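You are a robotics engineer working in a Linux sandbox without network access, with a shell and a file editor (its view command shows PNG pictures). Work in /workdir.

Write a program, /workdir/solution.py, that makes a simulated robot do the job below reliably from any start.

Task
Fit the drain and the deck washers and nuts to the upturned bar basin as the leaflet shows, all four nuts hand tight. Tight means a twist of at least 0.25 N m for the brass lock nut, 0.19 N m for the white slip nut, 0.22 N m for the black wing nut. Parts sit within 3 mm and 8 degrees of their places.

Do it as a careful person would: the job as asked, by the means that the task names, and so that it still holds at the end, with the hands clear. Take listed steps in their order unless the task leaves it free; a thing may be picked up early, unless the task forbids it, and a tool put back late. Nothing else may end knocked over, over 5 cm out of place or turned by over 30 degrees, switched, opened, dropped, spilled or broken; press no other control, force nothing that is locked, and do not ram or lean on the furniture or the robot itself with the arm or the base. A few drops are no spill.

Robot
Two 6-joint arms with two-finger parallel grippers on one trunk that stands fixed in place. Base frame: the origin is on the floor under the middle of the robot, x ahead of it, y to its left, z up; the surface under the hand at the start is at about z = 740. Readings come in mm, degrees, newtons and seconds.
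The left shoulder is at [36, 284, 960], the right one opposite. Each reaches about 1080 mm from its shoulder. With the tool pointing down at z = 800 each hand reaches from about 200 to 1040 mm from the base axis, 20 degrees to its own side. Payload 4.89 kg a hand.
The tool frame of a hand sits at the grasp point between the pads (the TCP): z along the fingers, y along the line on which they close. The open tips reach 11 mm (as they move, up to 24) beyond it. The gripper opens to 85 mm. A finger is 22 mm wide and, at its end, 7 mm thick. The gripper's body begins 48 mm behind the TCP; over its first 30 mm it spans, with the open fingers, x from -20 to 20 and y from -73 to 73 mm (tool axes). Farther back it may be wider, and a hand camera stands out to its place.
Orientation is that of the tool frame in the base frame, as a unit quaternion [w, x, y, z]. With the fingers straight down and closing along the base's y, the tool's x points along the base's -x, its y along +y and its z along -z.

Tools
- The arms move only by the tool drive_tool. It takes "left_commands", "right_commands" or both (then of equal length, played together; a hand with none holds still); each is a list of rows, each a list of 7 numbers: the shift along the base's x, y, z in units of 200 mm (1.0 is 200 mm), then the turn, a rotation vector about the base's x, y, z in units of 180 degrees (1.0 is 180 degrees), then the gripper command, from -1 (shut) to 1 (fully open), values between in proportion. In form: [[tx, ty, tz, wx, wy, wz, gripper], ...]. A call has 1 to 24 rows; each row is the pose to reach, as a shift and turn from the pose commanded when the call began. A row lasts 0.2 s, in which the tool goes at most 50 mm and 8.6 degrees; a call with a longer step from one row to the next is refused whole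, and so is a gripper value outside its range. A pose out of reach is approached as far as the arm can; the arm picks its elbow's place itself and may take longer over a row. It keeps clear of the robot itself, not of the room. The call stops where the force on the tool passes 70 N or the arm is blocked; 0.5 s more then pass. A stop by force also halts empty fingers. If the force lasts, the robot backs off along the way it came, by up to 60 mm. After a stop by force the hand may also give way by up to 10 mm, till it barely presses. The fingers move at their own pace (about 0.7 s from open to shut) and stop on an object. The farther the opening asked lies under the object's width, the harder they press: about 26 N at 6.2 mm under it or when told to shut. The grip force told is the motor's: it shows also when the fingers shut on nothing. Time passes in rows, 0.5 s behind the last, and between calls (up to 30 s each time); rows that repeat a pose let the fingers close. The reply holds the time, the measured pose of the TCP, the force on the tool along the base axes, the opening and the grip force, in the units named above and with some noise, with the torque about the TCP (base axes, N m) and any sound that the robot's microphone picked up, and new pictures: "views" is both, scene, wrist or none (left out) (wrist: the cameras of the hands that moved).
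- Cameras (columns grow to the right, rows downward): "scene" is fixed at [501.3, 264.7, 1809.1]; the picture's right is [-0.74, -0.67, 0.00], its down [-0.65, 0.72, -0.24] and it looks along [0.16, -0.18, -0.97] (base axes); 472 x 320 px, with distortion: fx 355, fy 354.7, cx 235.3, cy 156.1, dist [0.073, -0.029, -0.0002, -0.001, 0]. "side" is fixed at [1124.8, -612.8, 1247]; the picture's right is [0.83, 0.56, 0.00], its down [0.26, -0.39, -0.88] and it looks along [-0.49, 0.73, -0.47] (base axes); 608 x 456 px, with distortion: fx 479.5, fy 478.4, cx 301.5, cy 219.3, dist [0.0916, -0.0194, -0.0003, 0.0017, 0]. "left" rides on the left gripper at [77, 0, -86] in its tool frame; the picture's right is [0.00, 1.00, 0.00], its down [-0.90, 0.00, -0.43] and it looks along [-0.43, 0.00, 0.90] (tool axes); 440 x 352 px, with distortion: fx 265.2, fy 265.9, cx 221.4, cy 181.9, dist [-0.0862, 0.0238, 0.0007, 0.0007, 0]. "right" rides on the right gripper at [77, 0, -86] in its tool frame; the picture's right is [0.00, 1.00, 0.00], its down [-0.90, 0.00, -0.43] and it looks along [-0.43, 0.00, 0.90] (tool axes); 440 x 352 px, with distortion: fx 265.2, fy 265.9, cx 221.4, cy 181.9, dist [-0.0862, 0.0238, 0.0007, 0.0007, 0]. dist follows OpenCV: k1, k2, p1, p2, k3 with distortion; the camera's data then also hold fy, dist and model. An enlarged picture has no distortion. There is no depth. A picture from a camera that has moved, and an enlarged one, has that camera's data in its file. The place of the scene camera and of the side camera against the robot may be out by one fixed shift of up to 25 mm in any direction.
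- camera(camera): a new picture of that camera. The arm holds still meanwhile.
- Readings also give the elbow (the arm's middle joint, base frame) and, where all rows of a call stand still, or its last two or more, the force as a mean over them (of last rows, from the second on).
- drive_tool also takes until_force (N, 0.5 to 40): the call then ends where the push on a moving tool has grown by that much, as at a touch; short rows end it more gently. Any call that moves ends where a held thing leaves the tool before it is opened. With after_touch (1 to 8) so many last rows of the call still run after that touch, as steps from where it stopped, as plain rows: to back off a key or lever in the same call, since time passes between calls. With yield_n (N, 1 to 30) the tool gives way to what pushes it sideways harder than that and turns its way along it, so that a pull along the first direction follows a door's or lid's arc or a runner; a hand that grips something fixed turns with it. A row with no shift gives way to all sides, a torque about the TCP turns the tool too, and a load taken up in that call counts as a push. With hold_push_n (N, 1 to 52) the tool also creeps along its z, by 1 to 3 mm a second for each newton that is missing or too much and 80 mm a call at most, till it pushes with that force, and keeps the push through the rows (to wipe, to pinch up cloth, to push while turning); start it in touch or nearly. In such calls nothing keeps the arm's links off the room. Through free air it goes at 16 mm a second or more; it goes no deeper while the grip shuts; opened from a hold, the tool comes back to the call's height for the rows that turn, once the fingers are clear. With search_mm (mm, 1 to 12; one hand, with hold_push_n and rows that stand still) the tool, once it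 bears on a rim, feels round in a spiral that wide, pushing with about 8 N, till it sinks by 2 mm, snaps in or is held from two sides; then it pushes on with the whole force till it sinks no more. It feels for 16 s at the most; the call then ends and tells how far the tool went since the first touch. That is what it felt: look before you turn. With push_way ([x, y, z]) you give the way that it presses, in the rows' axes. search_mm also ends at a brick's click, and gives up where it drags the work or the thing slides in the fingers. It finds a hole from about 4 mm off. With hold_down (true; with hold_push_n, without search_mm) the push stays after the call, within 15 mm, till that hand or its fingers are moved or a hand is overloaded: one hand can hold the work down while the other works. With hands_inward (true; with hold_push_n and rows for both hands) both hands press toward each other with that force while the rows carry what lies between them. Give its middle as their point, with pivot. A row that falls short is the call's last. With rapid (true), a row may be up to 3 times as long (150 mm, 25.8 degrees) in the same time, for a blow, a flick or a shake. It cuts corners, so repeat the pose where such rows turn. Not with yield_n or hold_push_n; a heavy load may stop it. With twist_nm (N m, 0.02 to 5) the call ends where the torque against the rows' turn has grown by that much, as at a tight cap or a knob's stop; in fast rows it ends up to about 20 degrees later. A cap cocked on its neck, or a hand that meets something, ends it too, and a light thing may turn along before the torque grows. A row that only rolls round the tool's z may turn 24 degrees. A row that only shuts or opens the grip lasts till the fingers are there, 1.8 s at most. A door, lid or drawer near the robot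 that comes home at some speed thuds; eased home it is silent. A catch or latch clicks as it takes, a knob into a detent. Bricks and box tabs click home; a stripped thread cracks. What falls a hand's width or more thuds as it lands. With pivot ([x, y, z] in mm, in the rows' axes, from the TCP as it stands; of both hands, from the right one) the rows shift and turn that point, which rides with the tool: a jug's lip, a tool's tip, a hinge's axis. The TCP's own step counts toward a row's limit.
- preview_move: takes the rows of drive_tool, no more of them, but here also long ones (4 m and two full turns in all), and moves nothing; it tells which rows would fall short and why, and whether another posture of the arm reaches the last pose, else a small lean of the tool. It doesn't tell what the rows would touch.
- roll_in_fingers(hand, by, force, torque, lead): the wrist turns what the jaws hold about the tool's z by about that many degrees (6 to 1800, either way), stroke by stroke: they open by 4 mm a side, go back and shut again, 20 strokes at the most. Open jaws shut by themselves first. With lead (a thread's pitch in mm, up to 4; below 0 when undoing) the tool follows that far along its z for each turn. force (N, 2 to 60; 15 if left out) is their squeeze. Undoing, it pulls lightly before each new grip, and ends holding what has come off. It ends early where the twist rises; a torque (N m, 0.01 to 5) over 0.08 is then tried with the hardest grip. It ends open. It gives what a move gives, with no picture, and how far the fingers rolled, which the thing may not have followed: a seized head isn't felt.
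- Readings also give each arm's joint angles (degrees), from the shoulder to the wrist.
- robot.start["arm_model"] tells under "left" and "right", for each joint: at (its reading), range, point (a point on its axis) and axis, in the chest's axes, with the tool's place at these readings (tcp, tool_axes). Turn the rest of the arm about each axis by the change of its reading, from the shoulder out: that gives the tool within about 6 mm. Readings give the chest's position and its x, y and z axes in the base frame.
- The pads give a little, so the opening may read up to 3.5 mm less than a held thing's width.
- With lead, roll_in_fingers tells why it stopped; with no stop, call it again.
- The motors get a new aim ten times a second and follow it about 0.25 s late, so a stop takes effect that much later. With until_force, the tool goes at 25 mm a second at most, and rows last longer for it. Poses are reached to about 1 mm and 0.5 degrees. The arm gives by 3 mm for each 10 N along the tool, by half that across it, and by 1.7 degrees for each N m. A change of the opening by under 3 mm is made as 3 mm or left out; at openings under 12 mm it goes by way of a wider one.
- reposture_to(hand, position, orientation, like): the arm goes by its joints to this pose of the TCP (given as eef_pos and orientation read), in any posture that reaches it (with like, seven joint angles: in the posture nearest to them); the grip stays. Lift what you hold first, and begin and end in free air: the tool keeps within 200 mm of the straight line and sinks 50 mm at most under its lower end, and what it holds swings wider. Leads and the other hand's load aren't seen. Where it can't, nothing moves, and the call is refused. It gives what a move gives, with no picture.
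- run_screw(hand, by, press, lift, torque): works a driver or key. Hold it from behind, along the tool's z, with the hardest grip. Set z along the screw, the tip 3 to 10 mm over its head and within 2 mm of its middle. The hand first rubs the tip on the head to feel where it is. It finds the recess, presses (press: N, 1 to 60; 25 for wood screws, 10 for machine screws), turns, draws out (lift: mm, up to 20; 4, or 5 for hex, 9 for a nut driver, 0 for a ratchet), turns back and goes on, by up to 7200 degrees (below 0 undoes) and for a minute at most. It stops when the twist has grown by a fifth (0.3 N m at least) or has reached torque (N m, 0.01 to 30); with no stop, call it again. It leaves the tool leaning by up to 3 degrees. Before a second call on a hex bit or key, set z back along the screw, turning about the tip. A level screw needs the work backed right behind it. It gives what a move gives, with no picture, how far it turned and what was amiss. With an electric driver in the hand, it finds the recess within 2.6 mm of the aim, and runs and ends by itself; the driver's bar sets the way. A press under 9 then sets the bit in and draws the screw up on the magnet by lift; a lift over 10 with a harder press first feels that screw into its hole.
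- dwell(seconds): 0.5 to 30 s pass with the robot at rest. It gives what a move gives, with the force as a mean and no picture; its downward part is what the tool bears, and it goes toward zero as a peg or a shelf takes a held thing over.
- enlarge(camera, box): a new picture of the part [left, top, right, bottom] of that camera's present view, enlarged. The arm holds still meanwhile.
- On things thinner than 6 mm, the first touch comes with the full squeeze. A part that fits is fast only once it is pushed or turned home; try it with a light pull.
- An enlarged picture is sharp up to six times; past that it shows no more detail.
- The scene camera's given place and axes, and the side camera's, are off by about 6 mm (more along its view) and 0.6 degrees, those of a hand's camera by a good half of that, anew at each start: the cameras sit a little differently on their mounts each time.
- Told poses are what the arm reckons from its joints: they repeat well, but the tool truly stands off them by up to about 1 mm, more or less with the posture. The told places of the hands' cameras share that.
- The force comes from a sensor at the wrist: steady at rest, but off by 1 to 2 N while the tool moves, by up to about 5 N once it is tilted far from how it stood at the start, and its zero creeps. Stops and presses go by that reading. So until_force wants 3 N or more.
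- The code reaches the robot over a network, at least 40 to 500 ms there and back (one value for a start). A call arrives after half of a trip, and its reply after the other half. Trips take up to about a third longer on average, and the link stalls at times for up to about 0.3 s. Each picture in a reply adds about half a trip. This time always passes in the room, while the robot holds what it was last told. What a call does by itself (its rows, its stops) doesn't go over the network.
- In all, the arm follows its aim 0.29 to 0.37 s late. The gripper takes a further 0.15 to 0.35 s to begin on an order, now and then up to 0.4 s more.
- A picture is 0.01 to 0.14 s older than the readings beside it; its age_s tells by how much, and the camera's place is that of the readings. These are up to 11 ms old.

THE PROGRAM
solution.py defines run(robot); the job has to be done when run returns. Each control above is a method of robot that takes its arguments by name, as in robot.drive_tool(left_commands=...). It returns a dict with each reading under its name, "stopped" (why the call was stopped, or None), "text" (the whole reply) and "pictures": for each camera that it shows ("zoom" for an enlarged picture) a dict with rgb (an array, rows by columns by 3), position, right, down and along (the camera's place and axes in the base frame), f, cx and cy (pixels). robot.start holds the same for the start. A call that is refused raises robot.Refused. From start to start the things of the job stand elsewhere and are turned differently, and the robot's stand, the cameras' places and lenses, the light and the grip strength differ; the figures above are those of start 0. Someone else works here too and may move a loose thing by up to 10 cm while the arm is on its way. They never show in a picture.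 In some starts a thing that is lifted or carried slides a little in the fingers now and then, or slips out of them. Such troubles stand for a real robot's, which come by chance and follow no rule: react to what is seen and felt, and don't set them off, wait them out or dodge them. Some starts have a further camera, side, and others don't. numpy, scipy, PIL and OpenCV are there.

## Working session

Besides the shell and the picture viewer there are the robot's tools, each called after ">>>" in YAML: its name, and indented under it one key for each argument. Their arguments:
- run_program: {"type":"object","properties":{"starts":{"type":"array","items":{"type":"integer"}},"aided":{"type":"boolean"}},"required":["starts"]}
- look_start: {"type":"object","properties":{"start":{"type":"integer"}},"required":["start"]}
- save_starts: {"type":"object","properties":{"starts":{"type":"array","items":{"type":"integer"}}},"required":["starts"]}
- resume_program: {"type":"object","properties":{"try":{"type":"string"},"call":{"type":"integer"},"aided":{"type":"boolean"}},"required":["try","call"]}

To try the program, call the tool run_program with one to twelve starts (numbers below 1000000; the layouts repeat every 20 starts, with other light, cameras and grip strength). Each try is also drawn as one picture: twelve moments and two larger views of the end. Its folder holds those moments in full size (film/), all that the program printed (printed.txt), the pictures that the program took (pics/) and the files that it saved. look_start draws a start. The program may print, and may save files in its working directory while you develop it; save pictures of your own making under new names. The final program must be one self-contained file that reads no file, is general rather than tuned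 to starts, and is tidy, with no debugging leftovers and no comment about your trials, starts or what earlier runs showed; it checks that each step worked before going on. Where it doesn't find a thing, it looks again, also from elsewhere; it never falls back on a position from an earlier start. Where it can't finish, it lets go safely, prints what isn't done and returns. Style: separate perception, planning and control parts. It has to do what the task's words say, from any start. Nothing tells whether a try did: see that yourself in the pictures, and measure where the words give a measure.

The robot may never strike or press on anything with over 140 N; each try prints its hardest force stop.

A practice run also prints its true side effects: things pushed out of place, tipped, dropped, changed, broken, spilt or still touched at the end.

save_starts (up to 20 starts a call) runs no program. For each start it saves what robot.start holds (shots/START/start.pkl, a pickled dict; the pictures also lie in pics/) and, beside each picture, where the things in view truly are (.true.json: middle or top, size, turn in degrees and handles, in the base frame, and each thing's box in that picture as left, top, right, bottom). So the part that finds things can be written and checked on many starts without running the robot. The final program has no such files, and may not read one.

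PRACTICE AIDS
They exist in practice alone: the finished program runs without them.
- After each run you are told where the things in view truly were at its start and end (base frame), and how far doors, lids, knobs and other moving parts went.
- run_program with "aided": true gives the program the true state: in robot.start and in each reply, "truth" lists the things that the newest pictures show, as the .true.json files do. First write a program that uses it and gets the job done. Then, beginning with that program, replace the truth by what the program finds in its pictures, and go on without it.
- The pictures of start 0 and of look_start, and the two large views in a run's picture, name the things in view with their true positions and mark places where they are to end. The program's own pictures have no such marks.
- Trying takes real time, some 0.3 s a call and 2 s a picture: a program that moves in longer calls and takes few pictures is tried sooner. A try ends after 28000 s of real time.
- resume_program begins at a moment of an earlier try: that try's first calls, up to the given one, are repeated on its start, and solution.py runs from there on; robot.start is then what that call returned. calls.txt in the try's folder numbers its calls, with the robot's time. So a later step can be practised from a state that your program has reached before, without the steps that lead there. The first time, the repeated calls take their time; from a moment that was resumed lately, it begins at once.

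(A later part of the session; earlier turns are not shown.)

```bash
cd /workdir; cat src/40_control.py src/50_job.py
```

```text
# ======================================================================================
# Control
# ======================================================================================

class Trouble(Exception):
    """A step did not go as planned; the message says how."""


class Shortfall(Trouble):
    """A move ended early though nothing was in its way."""


class Arm:
    """One arm, with its gripper and its camera."""
    MAX_ROWS = 24
    PARTED = "left the tool"

    def __init__(self, robot, side):
        self.robot, self.side = robot, side
        self.kinematics = Kinematics(robot.start, side)
        self.correction = np.zeros(6)       # of the camera on its mount
        self.held = None                    # a Ring in the tool frame
        self.lost_at = None                 # where a held part left the fingers
        self._read(robot.start)
        self.aim = self.pose                # the commanded pose
        self.asked_gap = min(FULL_GAP, self.gap)
        self.lens = robot.start["pictures"][side]
        self.mount = self.pose.inverse().then(told_pose(self.lens))

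    def _read(self, reply):
        def reading(name):
            return np.array(reply[f"{self.side}_{name}"], float)

        self.reply = reply
        self.pose = Pose(reading("eef_pos"), Rotation.from_quat(np.roll(reading("orientation"), -1)).as_matrix())
        self.force, self.torque = reading("wrist_force"), reading("torque")
        self.gap = float(reading("finger_gap"))

    def drive(self, poses, gap=None, **options):
        """One call through these poses.  Gives why it was stopped, or None."""
        self.asked_gap = self.asked_gap if gap is None else float(np.clip(gap, 0.0, FULL_GAP))
        rows = [[*((pose.p - self.aim.p) / 200.0), *(rotvec_of(pose.R @ self.aim.R.T) / 180.0),
                 2 * self.asked_gap / FULL_GAP - 1] for pose in poses]
        try:
            self._read(self.robot.drive_tool(**{f"{self.side}_commands": np.array(rows).tolist()}, **options))
        except self.robot.Refused as refusal:
            raise Trouble(f"a move of the {self.side} arm was refused: {refusal}") from refusal
        stopped = self.reply["stopped"]
        self.aim = self.pose if stopped or "hold_push_n" in options else poses[-1]
        if self.held is not None and self.PARTED in (stopped or ""):
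            self.rest(1.0)
        self.check_grip()
        return stopped

    def grips(self, kind):
        """Whether the fingers stand as they do on a part of this kind."""
        return kind.width - 4.5 < self.gap < (kind.width if kind.offset else 2 * kind.radius) + 3.0

    def check_grip(self):
        if self.held is not None and self.gap < self.asked_gap + 2.0:
            lost, self.held = self.holding(), None
            self.lost_at = lost.centre
            raise Trouble(f"the {lost.kind.name} slipped out of the {self.side} hand")

    def follow(self, poses, **options):
        for first in range(0, len(poses), self.MAX_ROWS):
            stopped = self.drive(poses[first:first + self.MAX_ROWS], **options)
            if stopped:
                return stopped
        return None

    def move(self, goal, step=40.0):
        """Straight to goal through free air."""
        try:
            self.move_through(line(self.aim, goal, step))
        except Shortfall:
            self.move_through(line(self.aim, goal, step))

    def move_through(self, poses):
        stopped = self.follow(poses)
        if stopped and self.PARTED not in stopped:
            raise Trouble(f"the {self.side} arm was stopped: {stopped}")
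        error = self.pose.p - self.aim.p
        twist = rotvec_of(self.pose.R @ self.aim.R.T)
        if stopped or np.linalg.norm(error) > 5.0 or np.linalg.norm(twist) > 2.5:
            self.aim = self.pose
            raise Shortfall(f"the {self.side} arm fell short of its pose")
        self.aim = Pose(self.aim.p + 0.25 * error, rotation(0.25 * twist) @ self.aim.R)

    def feel(self, goal, force=4.0, step=1.5):
        """Slowly toward goal until something is touched.  Gives whether it was."""
        return self.follow(line(self.aim, goal, step), until_force=force) is not None

    def creep(self, goal):
        """Slowly to goal through air that should be free; back again if it is not."""
        start = self.aim
        if self.feel(goal, 6.0, 30.0):
            self.move(start, 15.0)
            raise Trouble(f"the {self.side} hand met something on its way")

    def push_down(self, force, rows=8, **options):
        self.drive([self.aim] * rows, hold_push_n=force, push_way=[0.0, 0.0, -1.0], **options)

    def ease_off(self, height):
        """Rise from what the hand presses on.  The commanded pose is known again once it is free."""
        self.drive(line(self.aim, self.aim.shifted(height * UP), 10.0))
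        self.aim = self.pose

    def set_gap(self, gap):
        self.drive([self.aim], gap)

    def rest(self, seconds=0.5):
        """Stand still, so that force and torque are read as means."""
        self._read(self.robot.dwell(seconds=seconds))

    def twist_about(self, point):
        """The torque at rest about the vertical through a point."""
        self.rest()
        return float(self.torque[2] + np.cross(self.pose.p - point, self.force)[2] / 1000.0)

    def snap(self, box):
        reply = self.robot.enlarge(camera=self.side, box=[int(round(edge)) for edge in box])
        view = View(reply["pictures"]["zoom"], self.correction)
        self.pose = view.told.then(self.mount.inverse())
        return view

    def look_at(self, point, half_size):
        """An enlarged picture that shows this much round a point."""
        local = self.pose.to_local(point) - CAMERA_ON_TOOL
        ahead = max(20.0, local @ [-0.43, 0.0, 0.903])
        ray = np.array([local[1], local @ [-0.903, 0.0, -0.43]]) / ahead
        bend = 1 + self.lens["dist"][0] * min(1.0, ray @ ray)
        middle = [self.lens["cx"], self.lens["cy"]] + self.lens["f"] * ray * bend
        limit = np.array(self.lens["rgb"].shape[1::-1]) / 2
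        half = limit * np.clip(self.lens["f"] * half_size / ahead / limit[1], 1 / 6, 1.0)
        middle = np.clip(middle, half, 2 * limit - half)
        return self.snap(np.r_[middle - half, middle + half])

    def points(self):
        """The skin of the hand and of what it holds, in the tool frame."""
        hand = hand_points(round(self.gap))
        return hand if self.held is None else np.vstack([hand, ring_points(self.held)])

    def holding(self):
        """The held ring in the base frame."""
        return Ring(self.held.kind, self.pose.to_base(self.held.centre), self.pose.R @ self.held.axis)


# ======================================================================================
# The job
# ======================================================================================

PART_COUNTS = Counter(step.kind for step in LEAFLET)
WIDE_BOX = (96, 30, 346, 230)                   # the part of a hand's picture that its fingers leave free
WIDE_AIM = np.array([-26.0, 0.0, 311.0])        # where the middle of that part looks, in the tool frame
PATCHES = [(x, y) for y, xs in ((170, (590, 860)), (470, (860, 590)), (-470, (590, 860)), (-170, (860, 590)))
           for x in xs]
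MORE_PATCHES = [(x, y) for y, xs in ((0, (720, 520, 930)), (320, (930, 720, 520)), (600, (560, 780)),
                                     (-320, (520, 720, 930)), (-600, (780, 560))) for x in xs]


class Workbench:
    """The two arms and what they know of the table: moving about and looking."""

    def __init__(self, robot):
        self.arms = [Arm(robot, side) for side in ("left", "right")]
        self.scene = Scene()
        self.table = TableMap(self.scene.floor)
        self.posts = []         # sightings of the drain and the shanks, until the basin is known
        self.glances = {}       # the first wide picture of each point that was scanned
        self.uncorrected = []   # an arm, a view and a ring each, seen before that arm was calibrated

    def travel(self, arm, goal):
        """Take an arm to goal, round whatever stands in the way.  The other arm makes room first."""
        for other in self.arms:
            if other is not arm:
                self.park(other)
        self._route(arm, goal)

    def _route(self, arm, goal):
        route = plan_route(self.scene, arm.kinematics, arm.aim, goal, arm.points())
        if route is None:
            raise Trouble(f"the {arm.side} arm has no free way")
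        poses, last = [], arm.aim
        for corner, laps in route[:2]:
            if laps or not last.near(corner):
                poses += line(last, corner, laps=laps) + [corner]
            last = corner
        if poses:
            arm.move_through(poses[:-1])
        if not last.near(goal):
            arm.creep(goal)

    def park(self, arm):
        place = np.array([430.0, np.copysign(430.0, arm.kinematics.base[1]), self.scene.floor + 350.0])
        if np.linalg.norm(arm.aim.p - place) > 10.0:
            self._route(arm, Pose(place, tool_axes(0.0)))

    def arms_by_nearness(self, point):
        return sorted(self.arms, key=lambda arm: flat_distance(arm.kinematics.base, point))

    def wide_look(self, point, height=10.0):
        """A wide picture of the table round a point, and the arm that took it; or None."""
        target = np.r_[point[:2], self.scene.floor + height]
        arms = sorted(self.arms_by_nearness(target), key=lambda arm: arm.held is not None)
        for arm, pitch, yaw in product(arms, (0.0, 8.0, 16.0, 24.0, 32.0), (0.0, 25.0, -25.0)):
            pose = hand_at(target, tool_axes(yaw, pitch), WIDE_AIM)
            if arm.kinematics.reaches([pose]) and self.scene.clearance([pose], arm.points()) > 22.0:
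                self.travel(arm, pose)
                if arm.held is None and arm.asked_gap < FULL_GAP:
                    arm.set_gap(FULL_GAP)
                return arm, arm.snap(WIDE_BOX)
        return None

    def scan(self, point, height=10.0):
        """Look over the table round a point, and bring the scene up to date with what is there."""
        look = self.wide_look(point, height)
        if look is None:
            return
        arm, view = look
        scene = self.scene
        self.table.enter(view)
        kinds = [kind for kind in PART_COUNTS if self.unfitted(kind)] + ([] if scene.drain else [DRAIN, SHANK])
        spots = [spot for spot in find_parts(view, scene.floor, kinds)
                 if all(ring_distance(other, spot[0].centre[None])[0] > 8.0 for other in scene.fitted)]
        for known in scene.loose + self.posts:
            again = [spot for spot in spots for ring in spot
                     if ring.kind is known.kind and flat_distance(ring.centre, known.centre) < 9.0]
            if again and known.tilt < 8.0 and known.support > 0.6:
                spots.remove(again[0])
            elif known in scene.loose and not known.toppled and view.shows(view.outline(known)[0], 6.0).all() \
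                    and sees(scene, arm.pose, known):
                scene.loose.remove(known)
                spots += [] if again else [[known]]
        for spot in spots:
            self.confirm(arm, spot)
        earlier = self.glances.setdefault(tuple(point[:2]), view)
        if earlier is not view and np.linalg.norm(earlier.told.p - view.told.p) < 15.0:
            earlier.correct(arm.correction)
            self.inspect_changes(earlier, view)

    def confirm(self, arm, guesses):
        """Tell from a closer picture which of these rings is at a spot, and enter it in the scene."""
        view = arm.look_at(guesses[0].centre, guesses[0].kind.radius + 24.0)
        rings = [measure_ring(view, guess, 10.0, 4.0, 15.0 if len(guess.kind.edges) > 1 else 0.01) for guess in guesses]
        rings = [ring for ring in rings if ring is not None]
        if not any(ring.support > 0.8 and ring.tilt < 8.0 for ring in rings):
            place = self.scene.ground(guesses[0].middle) + 6.0 * UP
            askew = [match_poses(view, resting_poses(guess.kind, place), 18.0) for guess in guesses if guess.kind in PART_COUNTS]
            rings += [ring for ring in askew if ring is not None and ring.support > 0.62]
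        debug("confirm", [(guess.kind.name, guess.support) for guess in guesses], [(ring.kind.name, ring.centre, ring.tilt, ring.support) for ring in rings])
        self.enter(arm, view, [ring for ring in rings if ring.support > (0.7 if ring.kind is TAILPIECE else 0.55)])

    def enter(self, arm, view, rings):
        """Enter in the scene the clearest of the rings that a thing in this view may be.  Gives it, or None."""
        rings = [ring for ring in rings if ring.kind not in PART_COUNTS or self.scene.may_hold(ring)]
        if not rings:
            return None
        ring = max(rings, key=lambda r: r.support)
        things = self.scene.loose if ring.kind in PART_COUNTS else self.posts
        things[:] = [other for other in things
                     if other.kind is not ring.kind or flat_distance(other.middle, ring.middle) > 25.0] + [ring]
        if ring.kind.wings and not ring.toppled:
            ring.wings = wing_heading(view, ring)[0]
        if not arm.correction.any():
            self.uncorrected.append((arm, view, ring))
            if ring.kind.rail and all(flat_distance(other.centre, ring.centre) > 20.0 for other, _ in self.scene.rails):
                self.scene.rails.append((ring, rail_heading(view, ring)))
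        return ring

    def inspect_changes(self, before, after):
        """While a part is missing, look at what has newly turned up between two wide pictures."""
        known = [after.project(ring.middle) for ring in self.scene.loose + self.scene.fitted]
        pixels = new_spots(before, after, self.scene.floor + 10.0) if self.missing() else []
        for pixel in [pixel for pixel in pixels if all(np.linalg.norm(pixel - other) > 18.0 for other in known)][:3]:
            if self.missing():
                self.inspect(self.scene.ground_seen(after, pixel), self.missing(), by_size(150.0, 50.0))

    def inspect(self, place, kinds, yaws):
        """Look straight down on a place for a part of these kinds, however it may lie.  Gives it, or None."""
        mark = Ring(SHANK, place + 20.0 * UP)
        for arm in self.arms_by_nearness(place):
            for pose in looking_poses(self.scene, arm.kinematics, mark, arm.points(), yaws, [(55.0, 0.0, 150.0)]):
                self.travel(arm, pose)
                view = arm.look_at(mark.centre, 30.0 + max(max(kind.radius, kind.height / 2) for kind in kinds))
                rings = [match_poses(view, resting_poses(kind, place + rise * UP), 35.0)
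                         for kind, rise in product(kinds, (0.0, RAIL_HEIGHT))]
                rings = [ring for ring in rings if ring is not None]
                debug("inspect", place, [(ring.kind.name, ring.middle, ring.tilt, heading(ring.axis), ring.support) for ring in rings])
                rings = [ring for ring in rings if ring.support > (0.28 if ring.toppled else 0.55)]
                return self.enter(arm, view, [flange_last(view, ring) if ring.kind is TAILPIECE and ring.toppled
                                              and not ring.inverted else ring for ring in rings])
        return None

    def unfitted(self, kind):
        return PART_COUNTS[kind] - sum(ring.kind is kind for ring in self.scene.fitted)

    def missing(self):
        known = self.scene.loose + [arm.held for arm in self.arms if arm.held is not None]
        return [kind for kind in PART_COUNTS if sum(ring.kind is kind for ring in known) < self.unfitted(kind)]

    def search(self, near):
        """Look for the parts that are missing, first round the given point and then everywhere."""
        def nearest(points):
            return sorted(points, key=lambda point: flat_distance(point, near))

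        around = [near[:2] + 100.0 * direction(yaw)[:2] for yaw in (90.0, 0.0, -90.0, 180.0)]
        for point in nearest(self.glances)[:3] + nearest(PATCHES)[:3] + around + nearest(PATCHES)[3:] + nearest(MORE_PATCHES):
            if not self.missing():
                return
            self.scan(point)

    def place_basin(self):
        """Take a drain and two shanks that stand as they do on the basin, if such were seen."""
        drains, shanks = ([ring for ring in self.posts if ring.kind is kind] for kind in (DRAIN, SHANK))
        for drain, pair in product(drains, combinations(shanks, 2)):
            if abs(flat_distance(pair[0].centre, pair[1].centre) - 2 * SHANK_V) < 15.0 and all(
                    abs(flat_distance(drain.centre, shank.centre) - np.hypot(SHANK_U, SHANK_V)) < 15.0 for shank in pair):
                self.scene.drain, self.scene.shanks, self.posts = drain, list(pair), []
                return

    def place_leaflet(self):
        """The leaflet is the broad thing that covers the table behind the basin."""
        cells = self.table.cells.reshape(-1, 3)
        ahead, aside = (cells - self.scene.drain.centre)[:, :2].T
        behind = (self.scene.distances(cells) > 20.0) & (ahead > 100.0) & (np.abs(aside) < 380.0)
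        patch = self.table.covered_patch(behind.reshape(self.table.seen.shape))
        if patch is not None:
            front = patch[patch[:, 0] < patch[:, 0].min() + 90.0]
            self.scene.leaflet = (front[:, 0].min(), front[:, 1].min(), front[:, 1].max())

    def find_basin(self):
        """Look round each post that was seen for those that were not, and then everywhere."""
        def looks():
            for post in sorted(self.posts, key=lambda ring: -ring.support)[:3]:
                for kind, yaw in product((SHANK,) if post.kind is DRAIN else (DRAIN, SHANK), (90.0, 180.0, -90.0, 0.0)):
                    yield post.centre + 130.0 * direction(yaw), kind.height

        for point, height in chain(looks(), product(MORE_PATCHES, [SHANK.height]), looks()):
            if self.scene.drain:
                return
            self.scan(point, height)
            self.place_basin()
        if not self.scene.drain:
            raise Trouble("the basin was not found")

    def survey(self):
        """Find the basin, the leaflet and all the parts."""
        for patch in PATCHES:
            self.scan(patch)
            self.place_basin()
        self.find_basin()
        self.scene.loose = [ring for ring in self.scene.loose if self.scene.may_hold(ring)]
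        for patch in MORE_PATCHES:
            if self.missing():
                self.scan(patch)
        self.place_leaflet()

    def calibrate(self, arm):
        """Find how the hand's camera sits on its mount, from several views of one ring."""
        def merit(ring):
            return ring.support - abs(flat_distance(ring.centre, arm.kinematics.base) - 600.0) / 1000.0

        rings = [ring for ring in self.scene.loose if ring.kind in (DECK_WASHER, SLIP_NUT, RED_RING, GASKET, WING_NUT)
                 and ring.tilt < 8.0] + [self.scene.drain]
        for leeway, guess in product((0.0, 30.0, 90.0), sorted(rings, key=merit, reverse=True)):
            poses = calibration_poses(self.scene, arm.kinematics, guess, arm.points(), leeway)
            if poses is None:
                continue
            views, found = [], []
            for pose in poses:
                self.travel(arm, pose)
                view = arm.look_at(guess.centre, guess.kind.edges[0] + 14.0)
                ring = measure_ring(view, Ring(guess.kind, guess.centre), 16.0, 20.0)
                if ring is None:
                    break
                views.append(view)
                found.append(ring)
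            else:
                correction, centre, miss = calibrate_camera(views, found, self.scene.floor + guess.kind.lying_height)
                debug("calibrated", arm.side, guess.kind.name, correction, centre, miss)
                if miss < 1.3:
                    self.apply_correction(arm, correction)
                    return
        raise Trouble(f"the {arm.side} camera could not be calibrated")

    def apply_correction(self, arm, correction):
        """Correct a camera, and with it the places of the things that it has seen so far."""
        arm.correction = correction
        for _, view, ring in (entry for entry in self.uncorrected if entry[0] is arm):
            local = view.camera.to_local(ring.centre)
            view.correct(correction)
            ring.centre = view.camera.to_base(local)
            level = self.scene.floor + ring.kind.lying_height
            if ring.kind in (DRAIN, SHANK) or abs(ring.centre[2] - level) < 4.0:
                ring.centre = view.on_level([view.project(ring.centre)], level)[0]

    def close_look(self, ring, arms, level_doubt=3.0, tilt_doubt=0.01):
        """The ring as one of these arms sees it from close by, or None; up to three views are tried."""
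        tries = 0
        for arm in arms:
            yaws = [wrap(arm.aim.yaw + turn) for turn in by_size(150.0, 50.0)]
            for pose in looking_poses(self.scene, arm.kinematics, ring, arm.points(), yaws):
                self.travel(arm, pose)
                view = arm.look_at(ring.centre, ring.kind.edges[0] + 14.0)
                seen = measure_ring(view, ring, 12.0, level_doubt, tilt_doubt, any_tint=True)
                if seen is not None and seen.support > 0.5:
                    if ring.kind.wings:
                        seen.wings = wing_heading(view, seen)[0]
                    return seen
                tries += 1
                if tries == 3:
                    return None
        return None

    def refind_basin(self):
        """Look where the basin stands now, and move there what is known of it."""
        scene = self.scene
        caps = [scene.cap_of(post) for post in [scene.drain] + scene.shanks]
        sightings = []
        for cap in caps:
            look = self.wide_look(cap.centre, min(150.0, cap.centre[2] - scene.floor))
            rings = find_rings(look[1], Ring(cap.kind, cap.centre), 130.0, 3, 2.0, 0.01) if look else []
            sightings.append([ring.centre for ring in rings])
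        move = match_layout([cap.centre for cap in caps], sightings)
        debug("basin", move and (move.p, move.yaw), sightings)
        if move is None:
            raise Trouble("the basin was not found again")
        for ring in [scene.drain] + scene.shanks + scene.fitted:
            ring.centre = move.to_base(ring.centre)
```

```bash
cd /workdir; cat src/60_fitter.py src/90_run.py
```

```text
class Handler(Workbench):
    """Takes parts up and puts them down."""

    def __init__(self, robot):
        super().__init__(robot)
        self.failed_yaws = {kind: [] for kind in PART_COUNTS}

    def grasps(self, parts, pitches=PITCHES):
        """Ways to take one of these parts, by the order of the pitches: the part, the arm and the grasp."""
        for pitch, ring in product(pitches, parts):
            for arm in self.arms_by_nearness(ring.centre):
                grasp = plan_grasp(self.scene, arm.kinematics, ring, pitch, self.failed_yaws[ring.kind])
                if grasp:
                    yield ring, arm, grasp

    def take(self, ring, arm, grasp):
        """Look at a part from close by, grip it and lift it."""
        kind = ring.kind
        arm.set_gap(grasp.opening)
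        self.travel(arm, grasp_pose(ring, grasp.yaw, grasp.pitch).shifted(HOVER * approach(ring)))
        self.failed_yaws[kind].append(grasp.yaw)
        self.scene.loose.remove(ring)
        arm.lost_at = ring.middle
        if not ring.toppled:
            seen = measure_ring(arm.look_at(ring.centre, kind.radius + 16.0), ring, 12.0, 2.0, 10.0)
            debug("hover", kind.name, arm.side, grasp.yaw, grasp.pitch, grasp.shallow, ring.centre, seen and (seen.centre, seen.tilt, seen.support))
            if seen is None:
                raise Trouble(f"the {kind.name} is not where it was")
            ring = Ring(kind, seen.centre, seen.axis if seen.tilt > 4.0 else UP)
        pose = grasp_pose(ring, grasp.yaw, grasp.pitch)
        try:
            self.close_on(arm, ring, pose, grasp)
        finally:
            if arm.held is None:
                arm.set_gap(grasp.opening)
                arm.move(pose.shifted(HOVER * approach(ring)), 15.0)
        arm.lost_at = None
        self.failed_yaws[kind].clear()

    def close_on(self, arm, ring, pose, grasp):
        """Lower the open fingers round a part by feel, grip it, and see that it comes up with them."""
        kind, way = ring.kind, approach(ring)
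        arm.move(pose.shifted((HOVER if ring.toppled else 32.0) * way))
        bottom = pose.shifted((-2.5 if kind.offset else 0.0) * way)
        met = arm.feel(pose.shifted((5.0 + grasp.shallow) * way), 5.0, 4.0) or arm.feel(bottom, 3.0, 1.0)
        show(arm, f"down {met} {(arm.pose.p - pose.p) @ way:.1f}")
        if met and (arm.pose.p - pose.p) @ way > max(2.0, grasp.shallow - 1.0):
            raise Trouble(f"the fingers met something on their way to the {kind.name}")
        arm.set_gap(kind.width - 8.0)
        if not arm.grips(kind):
            raise Trouble(f"the fingers missed the {kind.name}")
        arm.held = Ring(kind, arm.pose.to_local(ring.centre), ring.axis @ arm.pose.R)
        arm.move(pose.shifted(35.0 * UP), 20.0)
        if not ring.toppled and not self.check_hold(arm):
            arm.feel(pose, 3.5, 2.5)
            self.let_go(arm)
            raise Trouble(f"the {kind.name} did not sit well in the fingers")

    def check_hold(self, arm):
        """Measure how the part sits in the fingers.  Gives whether it showed there."""
        kind = arm.held.kind
        view = arm.look_at(arm.holding().centre, kind.radius + 12.0)
        seen = measure_ring(view, arm.holding(), 8.0, 2.0, 8.0, any_tint=True)
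        debug("held", seen and (arm.pose.to_local(seen.centre) - arm.held.centre, angle_between(seen.axis, arm.holding().axis), seen.support), "gap", arm.gap)
        if seen is not None:
            arm.held = Ring(kind, arm.pose.to_local(seen.centre), seen.axis @ arm.pose.R)
        return seen is not None

    def let_go(self, arm):
        ring, arm.held = arm.held, None
        arm.set_gap(max(arm.gap, ring.kind.width) + 9.0)

    def suitable(self, ring, suits):
        """Whether a part may be left so: a toppled one must be free to be tipped up."""
        return any(self.grasps([ring], TIPPING_PITCHES[:2])) if ring.toppled else suits(ring)

    def put_down(self, arm, suits=lambda ring: True):
        """Put the held part on a bare place of the table that suits."""
        kind, here = arm.held.kind, arm.pose.p
        size = max(kind.radius, kind.height / 2)
        places = self.table.clear_cells(size + 22.0)
        places = places[self.scene.distances(places + 6.0 * UP) > size + 45.0]
        ways = (way for place in sorted(places, key=lambda place: flat_distance(place, here) + abs(place[0] - 650.0))[::3]
                for way in set_down_poses(self.scene, arm.kinematics, arm.held, arm.points(), place))
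        ring, pose = next((way for way in ways if self.suitable(way[0], suits)), (None, None))
        if ring is None:
            raise Trouble(f"there is no room to put the {kind.name} down")
        self.travel(arm, pose.shifted(30.0 * UP))
        arm.feel(pose.shifted(12.0 * UP), 4.0, 4.0) or arm.feel(pose.shifted(-8.0 * UP), 3.5, 1.25)
        show(arm, f"put {ring.middle} {ring.tilt:.0f} {arm.pose.p[2] - pose.p[2]:.1f}")
        self.let_go(arm)
        self.scene.loose.append(ring)
        arm.move(arm.aim.shifted((25.0 + size) * UP), 20.0)

    def move_aside(self, ring, suits=lambda ring: True):
        """Take a part to a free place.  A toppled one is tipped by a quarter turn on the way, if
        there is room for that."""
        if ring.toppled:
            self.scene.loose.remove(ring)
            across = [wrap(heading(ring.axis) + turn) for turn in (90.0, -90.0, 0.0, 180.0)]
            seen = self.inspect(self.scene.ground(ring.middle), [ring.kind], across)
            if seen is None or not seen.toppled:
                return
            ring = seen
        for choice in self.grasps([ring], TIPPING_PITCHES if ring.toppled else PITCHES):
            debug("aside", ring.kind.name, ring.middle, ring.tilt, choice[1].side, choice[2])
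            self.take(*choice)
            self.put_down(choice[1], suits)
            return
        raise Trouble(f"no way was found to take the {ring.kind.name}")


class Fitter(Handler):
    """Does the steps of the leaflet."""
    ATTEMPTS = 8

    def __init__(self, robot):
        super().__init__(robot)
        self.placed = {}        # for each step, the part that has been put on
        self.done = []

    def post_of(self, step):
        """What the part is lowered on to."""
        if step.post is SHANK:
            return self.scene.shanks[step.shank]
        return next(ring for ring in [self.scene.drain] + self.scene.fitted if ring.kind is step.post)

    def choose(self, step, parts):
        """One of these parts, the arm that can take it to its place, and the grasp; or None."""
        post = self.post_of(step)
        parts = sorted((ring for ring in parts if not ring.toppled and not self.scene.burden_on(ring)),
                       key=lambda ring: flat_distance(ring.centre, post.centre))
        for ring, arm, grasp in self.grasps(parts):
            if plan_seat(self.scene, arm.kinematics, as_gripped(ring.kind, grasp.pitch), post, step):
                return ring, arm, grasp
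        return None

    def make_way(self, step, parts):
        """Move what hinders the taking of these parts, or else one of them to where it can be taken."""
        loose = self.scene.loose
        for ring, other in product(parts, list(loose)):
            if other is not ring and flat_distance(ring.centre, other.centre) < 130.0:
                loose.remove(other)
                helps = self.choose(step, [ring])
                loose.append(other)
                if helps:
                    return self.move_aside(other, lambda moved: flat_distance(moved.centre, ring.centre) > 110.0)
        ring = parts[0]
        burden = self.scene.burden_on(ring)
        return self.move_aside(burden) if burden else self.move_aside(ring, lambda moved: self.choose(step, [moved]))

    def fetch(self, step):
        """Find a part for this step and take it.  Gives the arm that holds it."""
        def parts():
            return [ring for ring in self.scene.loose if ring.kind is step.kind]

        near = self.post_of(step).centre
        for _ in range(self.ATTEMPTS):
            if not parts():
                self.search(near)
            if not parts():
                raise Trouble(f"the {step.kind.name} was not found")
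            near, before = (self.choose(step, parts()) or parts())[0].middle, list(self.scene.loose)
            self.scan(near)
            if not unchanged(before, self.scene.loose):
                self.search(near)
            elif choice := self.choose(step, parts()):
                self.take(*choice)
                return choice[1]
            else:
                self.make_way(step, parts())
        raise Trouble(f"the {step.kind.name} could not be taken")

    def line_up(self, arm, step, post):
        """Bring the held part over its post.  Gives the yaw and the lowest height for its foot."""
        plan = plan_seat(self.scene, arm.kinematics, arm.held, post, step)
        if plan is None:
            self.put_down(arm)
            raise Trouble(f"the {step.kind.name} can't be put on as it was held")
        yaw, low = plan
        self.travel(arm, sighting_pose(self.scene, arm.kinematics, arm.held, post, step, yaw))
        seen = measure_ring(arm.look_at(post.centre, post.kind.edges[0] + 14.0), post, 12.0, 0.3)
        debug("post", yaw, low, post.centre, seen and (seen.centre - post.centre, seen.support))
        if seen is None:
            self.refind_basin()
            raise Trouble(f"the {post.kind.name} was not where it had been")
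        post.centre = np.r_[seen.centre[:2], post.centre[2]]
        if not self.check_hold(arm):
            self.put_down(arm)
            raise Trouble(f"the {step.kind.name} has shifted in the fingers")
        arm.move(over_post(self.scene, arm.held, post, step.entry + 18.0, yaw))
        arm.move(over_post(self.scene, arm.held, post, step.entry + 5.0, yaw))
        return yaw, low

    def lower(self, arm, step, post, yaw, low):
        """Take the held part down its post by feel, rubbing it over what it catches on.
        Gives whether it went far enough."""
        past = 4.0 if step.kind.offset or low < step.seat + 1.0 else 0.0
        goal = over_post(self.scene, arm.held, post, low - past, yaw)
        for _ in range(4):
            touched = arm.feel(goal, 3.5, 1.25)
            debug("lowered", arm.holding().foot[2] - self.scene.floor, touched, arm.force)
            if not touched or arm.holding().foot[2] - self.scene.floor <= step.carry:
                return True
            arm.push_down(5.0, 2, search_mm=2.5)
            debug("searched", arm.holding().foot - post.centre * [1, 1, 0] - self.scene.floor * UP, arm.reply["stopped"])
            if arm.aim.p[2] < goal.p[2] + 1.0:
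                return True
            goal = arm.aim.shifted((goal.p[2] - arm.aim.p[2]) * UP)
        return False

    def put_on(self, arm, step):
        post = self.post_of(step)
        yaw, low = self.line_up(arm, step, post)
        top = over_post(self.scene, arm.held, post, step.entry + 18.0, yaw).p[2]
        went_on = self.lower(arm, step, post, yaw, low)
        if went_on:
            self.let_go(arm)
            height = step.seat + step.kind.height + (THREAD_LENGTH if step.twist else 0.0)
            self.placed[step] = Ring(step.kind, np.r_[post.centre[:2], self.scene.floor + height])
            self.scene.fitted.append(self.placed[step])
        arm.move(arm.aim.shifted((top - arm.aim.p[2]) * UP), 20.0)
        if not went_on:
            raise Trouble(f"the {step.kind.name} did not go on")

    def sight(self, step, arms):
        """Look at the top of what stands on the step's post.  Gives that ring as it is seen."""
        cap = self.scene.cap_of(self.post_of(step))
        seen = self.close_look(cap, arms, 3.0, 5.0 if len(cap.kind.edges) > 1 else 0.01)
        debug("sight", cap.kind.name, seen and (seen.centre - cap.centre, seen.tilt, seen.support))
        if seen is None:
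            self.refind_basin()
            raise Trouble(f"the {cap.kind.name} is not to be seen in its place")
        return seen

    def last_used_first(self):
        return sorted(self.arms, key=lambda arm: -arm.aim.p[0])

    def press_home(self, step):
        """Press on the part with the finger tips, harder while it stands too high, unless it is a
        nut.  Gives how far over its seat it then stands."""
        ring = self.placed[step]
        seat = self.scene.floor + step.seat + ring.kind.height
        for pitch, arm in product(TURNING_PITCHES, self.last_used_first()):
            yaw = plan_touch(self.scene, arm.kinematics, ring, pitch, arm.aim.yaw)
            if yaw is not None:
                break
        else:
            raise Trouble(f"no hand can touch the {ring.kind.name}")
        ring.centre = np.r_[self.sight(step, [arm]).centre[:2], seat]
        pose = touch_pose(ring, yaw, pitch)
        above = pose.shifted(12.0 * UP)
        standoff = above.shifted(-45.0 * pose.R[:, 2])
        arm.set_gap(ring.kind.touch)
        self.travel(arm, standoff)
        arm.feel(above, 4.0, 3.0) or arm.feel(pose.shifted(-3.5 * UP), 4.0, 1.25)
        debug("touch", arm.side, pitch, yaw, arm.pose.p[2] - pose.p[2], arm.force)
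        for force in () if step.twist else (10.0, 20.0, 30.0, 42.0):
            if arm.pose.p[2] - pose.p[2] > 0.8:
                arm.push_down(force)
                debug("pushed", force, arm.pose.p - pose.p)
        error = arm.pose.p[2] - pose.p[2]
        ring.centre = ring.centre + max(0.0, error) * UP
        arm.ease_off(20.0)
        arm.move(standoff, 20.0)
        return error

    def turn(self, arm, strokes, nut, step, start, by, rate, **options):
        """Turn the gripped nut by this angle, following its thread.  Gives the yaw reached and
        whether something ended the turn."""
        def top_after(angle):
            sunk = angle * THREAD_PITCH / 360.0
            return np.r_[nut.centre[:2], max(nut.centre[2] + sunk, self.scene.floor + step.seat + nut.kind.height)]

        count = int(np.ceil(abs(by) / rate))
        stopped = arm.follow([strokes.pose(top_after(angle), start + angle)
                              for angle in by * np.arange(1, count + 1) / count], **options)
        done = by / 2 + wrap(arm.aim.yaw - start - by / 2)
        nut.centre = top_after(done)
        return start + done, stopped is not None

    def free_twists(self, arm, strokes, nut, yaw):
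        """What the wrist reads along a stroke with the fingers open: the yaws, and a twist for each."""
        yaws = np.linspace(strokes.last, strokes.first, 7 if strokes.pitch else 3)
        twists = []
        for goal in yaws:
            yaw = self.swing(arm, strokes, nut, yaw, goal)
            twists.append(arm.twist_about(nut.centre))
        debug("free", list(twists))
        return yaws, np.array(twists)

    def swing(self, arm, strokes, nut, start, end):
        """Take the open hand round the nut to another yaw."""
        count = int(np.ceil(abs(end - start) / strokes.rate))
        if abs(end - start) > 1.0:
            arm.move_through([strokes.pose(nut.centre, yaw) for yaw in np.linspace(start, end, count + 1)[1:]])
        return end

    def stroke(self, arm, strokes, nut, step, yaw, free, careful):
        """One forward stroke with the nut gripped: fast while it turns freely, and by small steps
        once it resists.  Gives the yaw reached and the greatest twist that the nut bore."""
        creep = arm.twist_about(nut.centre) - np.interp(yaw, *free)
        arm.set_gap(nut.kind.width - 8.0)
        gripped, most, stiff = arm.grips(nut.kind), 0.0, careful
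        while gripped and yaw > strokes.last + 2.0 and most < TWIST_AIM * step.twist:
            if stiff:
                yaw = self.turn(arm, strokes, nut, step, yaw, -3.5, 3.5)[0]
                twist = arm.twist_about(nut.centre) - np.interp(yaw, *free) - creep
                most = max(most, twist)
                debug("   twist", yaw, twist, most, arm.gap)
            else:
                drift = free[1][free[0] < yaw].max() - np.interp(yaw, *free)
                yaw, stiff = self.turn(arm, strokes, nut, step, yaw, strokes.last - yaw, min(strokes.rate, 12.0),
                                       twist_nm=0.18 + max(0.0, drift))
        arm.set_gap(strokes.opening)
        if not gripped:
            raise Trouble(f"the fingers missed the {nut.kind.name}")
        if most:
            debug("   after", arm.twist_about(nut.centre) - np.interp(yaw, *free) - creep, creep)
        return yaw, most

    def screw_down(self, step):
        """Turn the nut, stroke by stroke, until it bears well over the twist at which it is tight."""
        nut = self.placed[step]
        for pitch, arm in product(TURNING_PITCHES, self.last_used_first()):
            strokes = plan_strokes(self.scene, arm.kinematics, nut, step, pitch)
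            if strokes:
                break
        else:
            raise Trouble(f"no hand can turn the {nut.kind.name}")
        seen = self.sight(step, [arm])
        nut.centre = np.r_[seen.centre[:2], seen.centre[2] if seen.kind is nut.kind else nut.centre[2]]
        start = strokes.first - ((strokes.first - seen.wings) % 180.0 if nut.kind is WING_NUT else 0.0)
        debug("screw", arm.side, strokes.pitch, strokes.first, strokes.last, start, nut.centre)
        yaw = (strokes.first + strokes.last) / 2
        pose = strokes.pose(nut.centre, yaw)
        arm.set_gap(strokes.opening)
        self.travel(arm, pose.shifted(-45.0 * pose.R[:, 2]))
        arm.creep(pose)
        twists, turns = [0.0], 0.0
        try:
            free = self.free_twists(arm, strokes, nut, yaw)
            yaw = strokes.first
            while turns < 9.0 and not tight(twists, step):
                self.swing(arm, strokes, nut, yaw, start)
                yaw, twist = self.stroke(arm, strokes, nut, step, start, free, turns > 6.0)
                twists.append(twist)
                turns += (start - yaw) / 360.0
                start = strokes.first
        finally:
            arm.move(arm.aim.shifted(-45.0 * arm.aim.R[:, 2]), 15.0)
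        debug("twists", turns, twists, nut.centre[2] - self.scene.floor - step.seat - nut.kind.height)
        if not tight(twists, step):
            raise Trouble(f"the {nut.kind.name} did not get tight")

    def secure(self, step):
        """Screw or press the part home, and check that it sits where it belongs."""
        ring = self.placed[step]
        if step.twist:
            self.screw_down(step)
        if ring.kind.touch:
            error = self.press_home(step)
        else:
            seen = self.sight(step, self.last_used_first())
            error = max(abs(seen.centre[2] - ring.centre[2]) - 1.0, seen.tilt / 3.0)
        debug("SECURED", ring.kind.name, error)
        if abs(error) > SEAT_TOLERANCE:
            raise Trouble(f"the {ring.kind.name} is {abs(error):.1f} mm off its seat")

    def recover(self):
        """Bring what is known up to date after a trouble."""
        for arm in self.arms:
            if arm.lost_at is not None:
                near, arm.lost_at = arm.lost_at, None
                self.search(near)

    def fit(self, step):
        """Do one step of the leaflet, over again where it fails."""
        for _ in range(self.ATTEMPTS):
            try:
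                self.recover()
                if step not in self.placed:
                    holder = next((arm for arm in self.arms if arm.held is not None), None)
                    if holder is not None and holder.held.kind is not step.kind:
                        self.put_down(holder)
                        holder = None
                    self.put_on(holder or self.fetch(step), step)
                self.secure(step)
            except Trouble as trouble:
                print(f"Trying again: {trouble}.")
                troubled(self)
            else:
                self.done.append(step)
                return
        raise Trouble(f"the {step.kind.name} could not be fitted")

    def withdraw(self):
        """Put down whatever is held and take the hands clear."""
        for arm in self.arms:
            with suppress(Trouble):
                if arm.held is not None:
                    self.put_down(arm)
            with suppress(Trouble):
                self.park(arm)


def tight(twists, step):
    """Whether the twists of the strokes so far make the nut tight.  Where the fingers slip
    before the twist aimed at, a smaller margin has to do."""
    enough = sum(twist > TWIST_LEAST * step.twist for twist in twists)
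    return twists[-1] >= TWIST_AIM * step.twist or enough >= 3


def run(robot):
    job = Fitter(robot)
    try:
        job.survey()
        for arm in job.arms:
            job.calibrate(arm)
        for step in LEAFLET:
            job.fit(step)
    except Trouble as trouble:
        print(f"Stopping: {trouble}.")
    job.withdraw()
    undone = [step.kind.name for step in LEAFLET if step not in job.done]
    print("Not done: " + ", ".join(undone) + "." if undone else "All parts are fitted and the four nuts are tight.")
```

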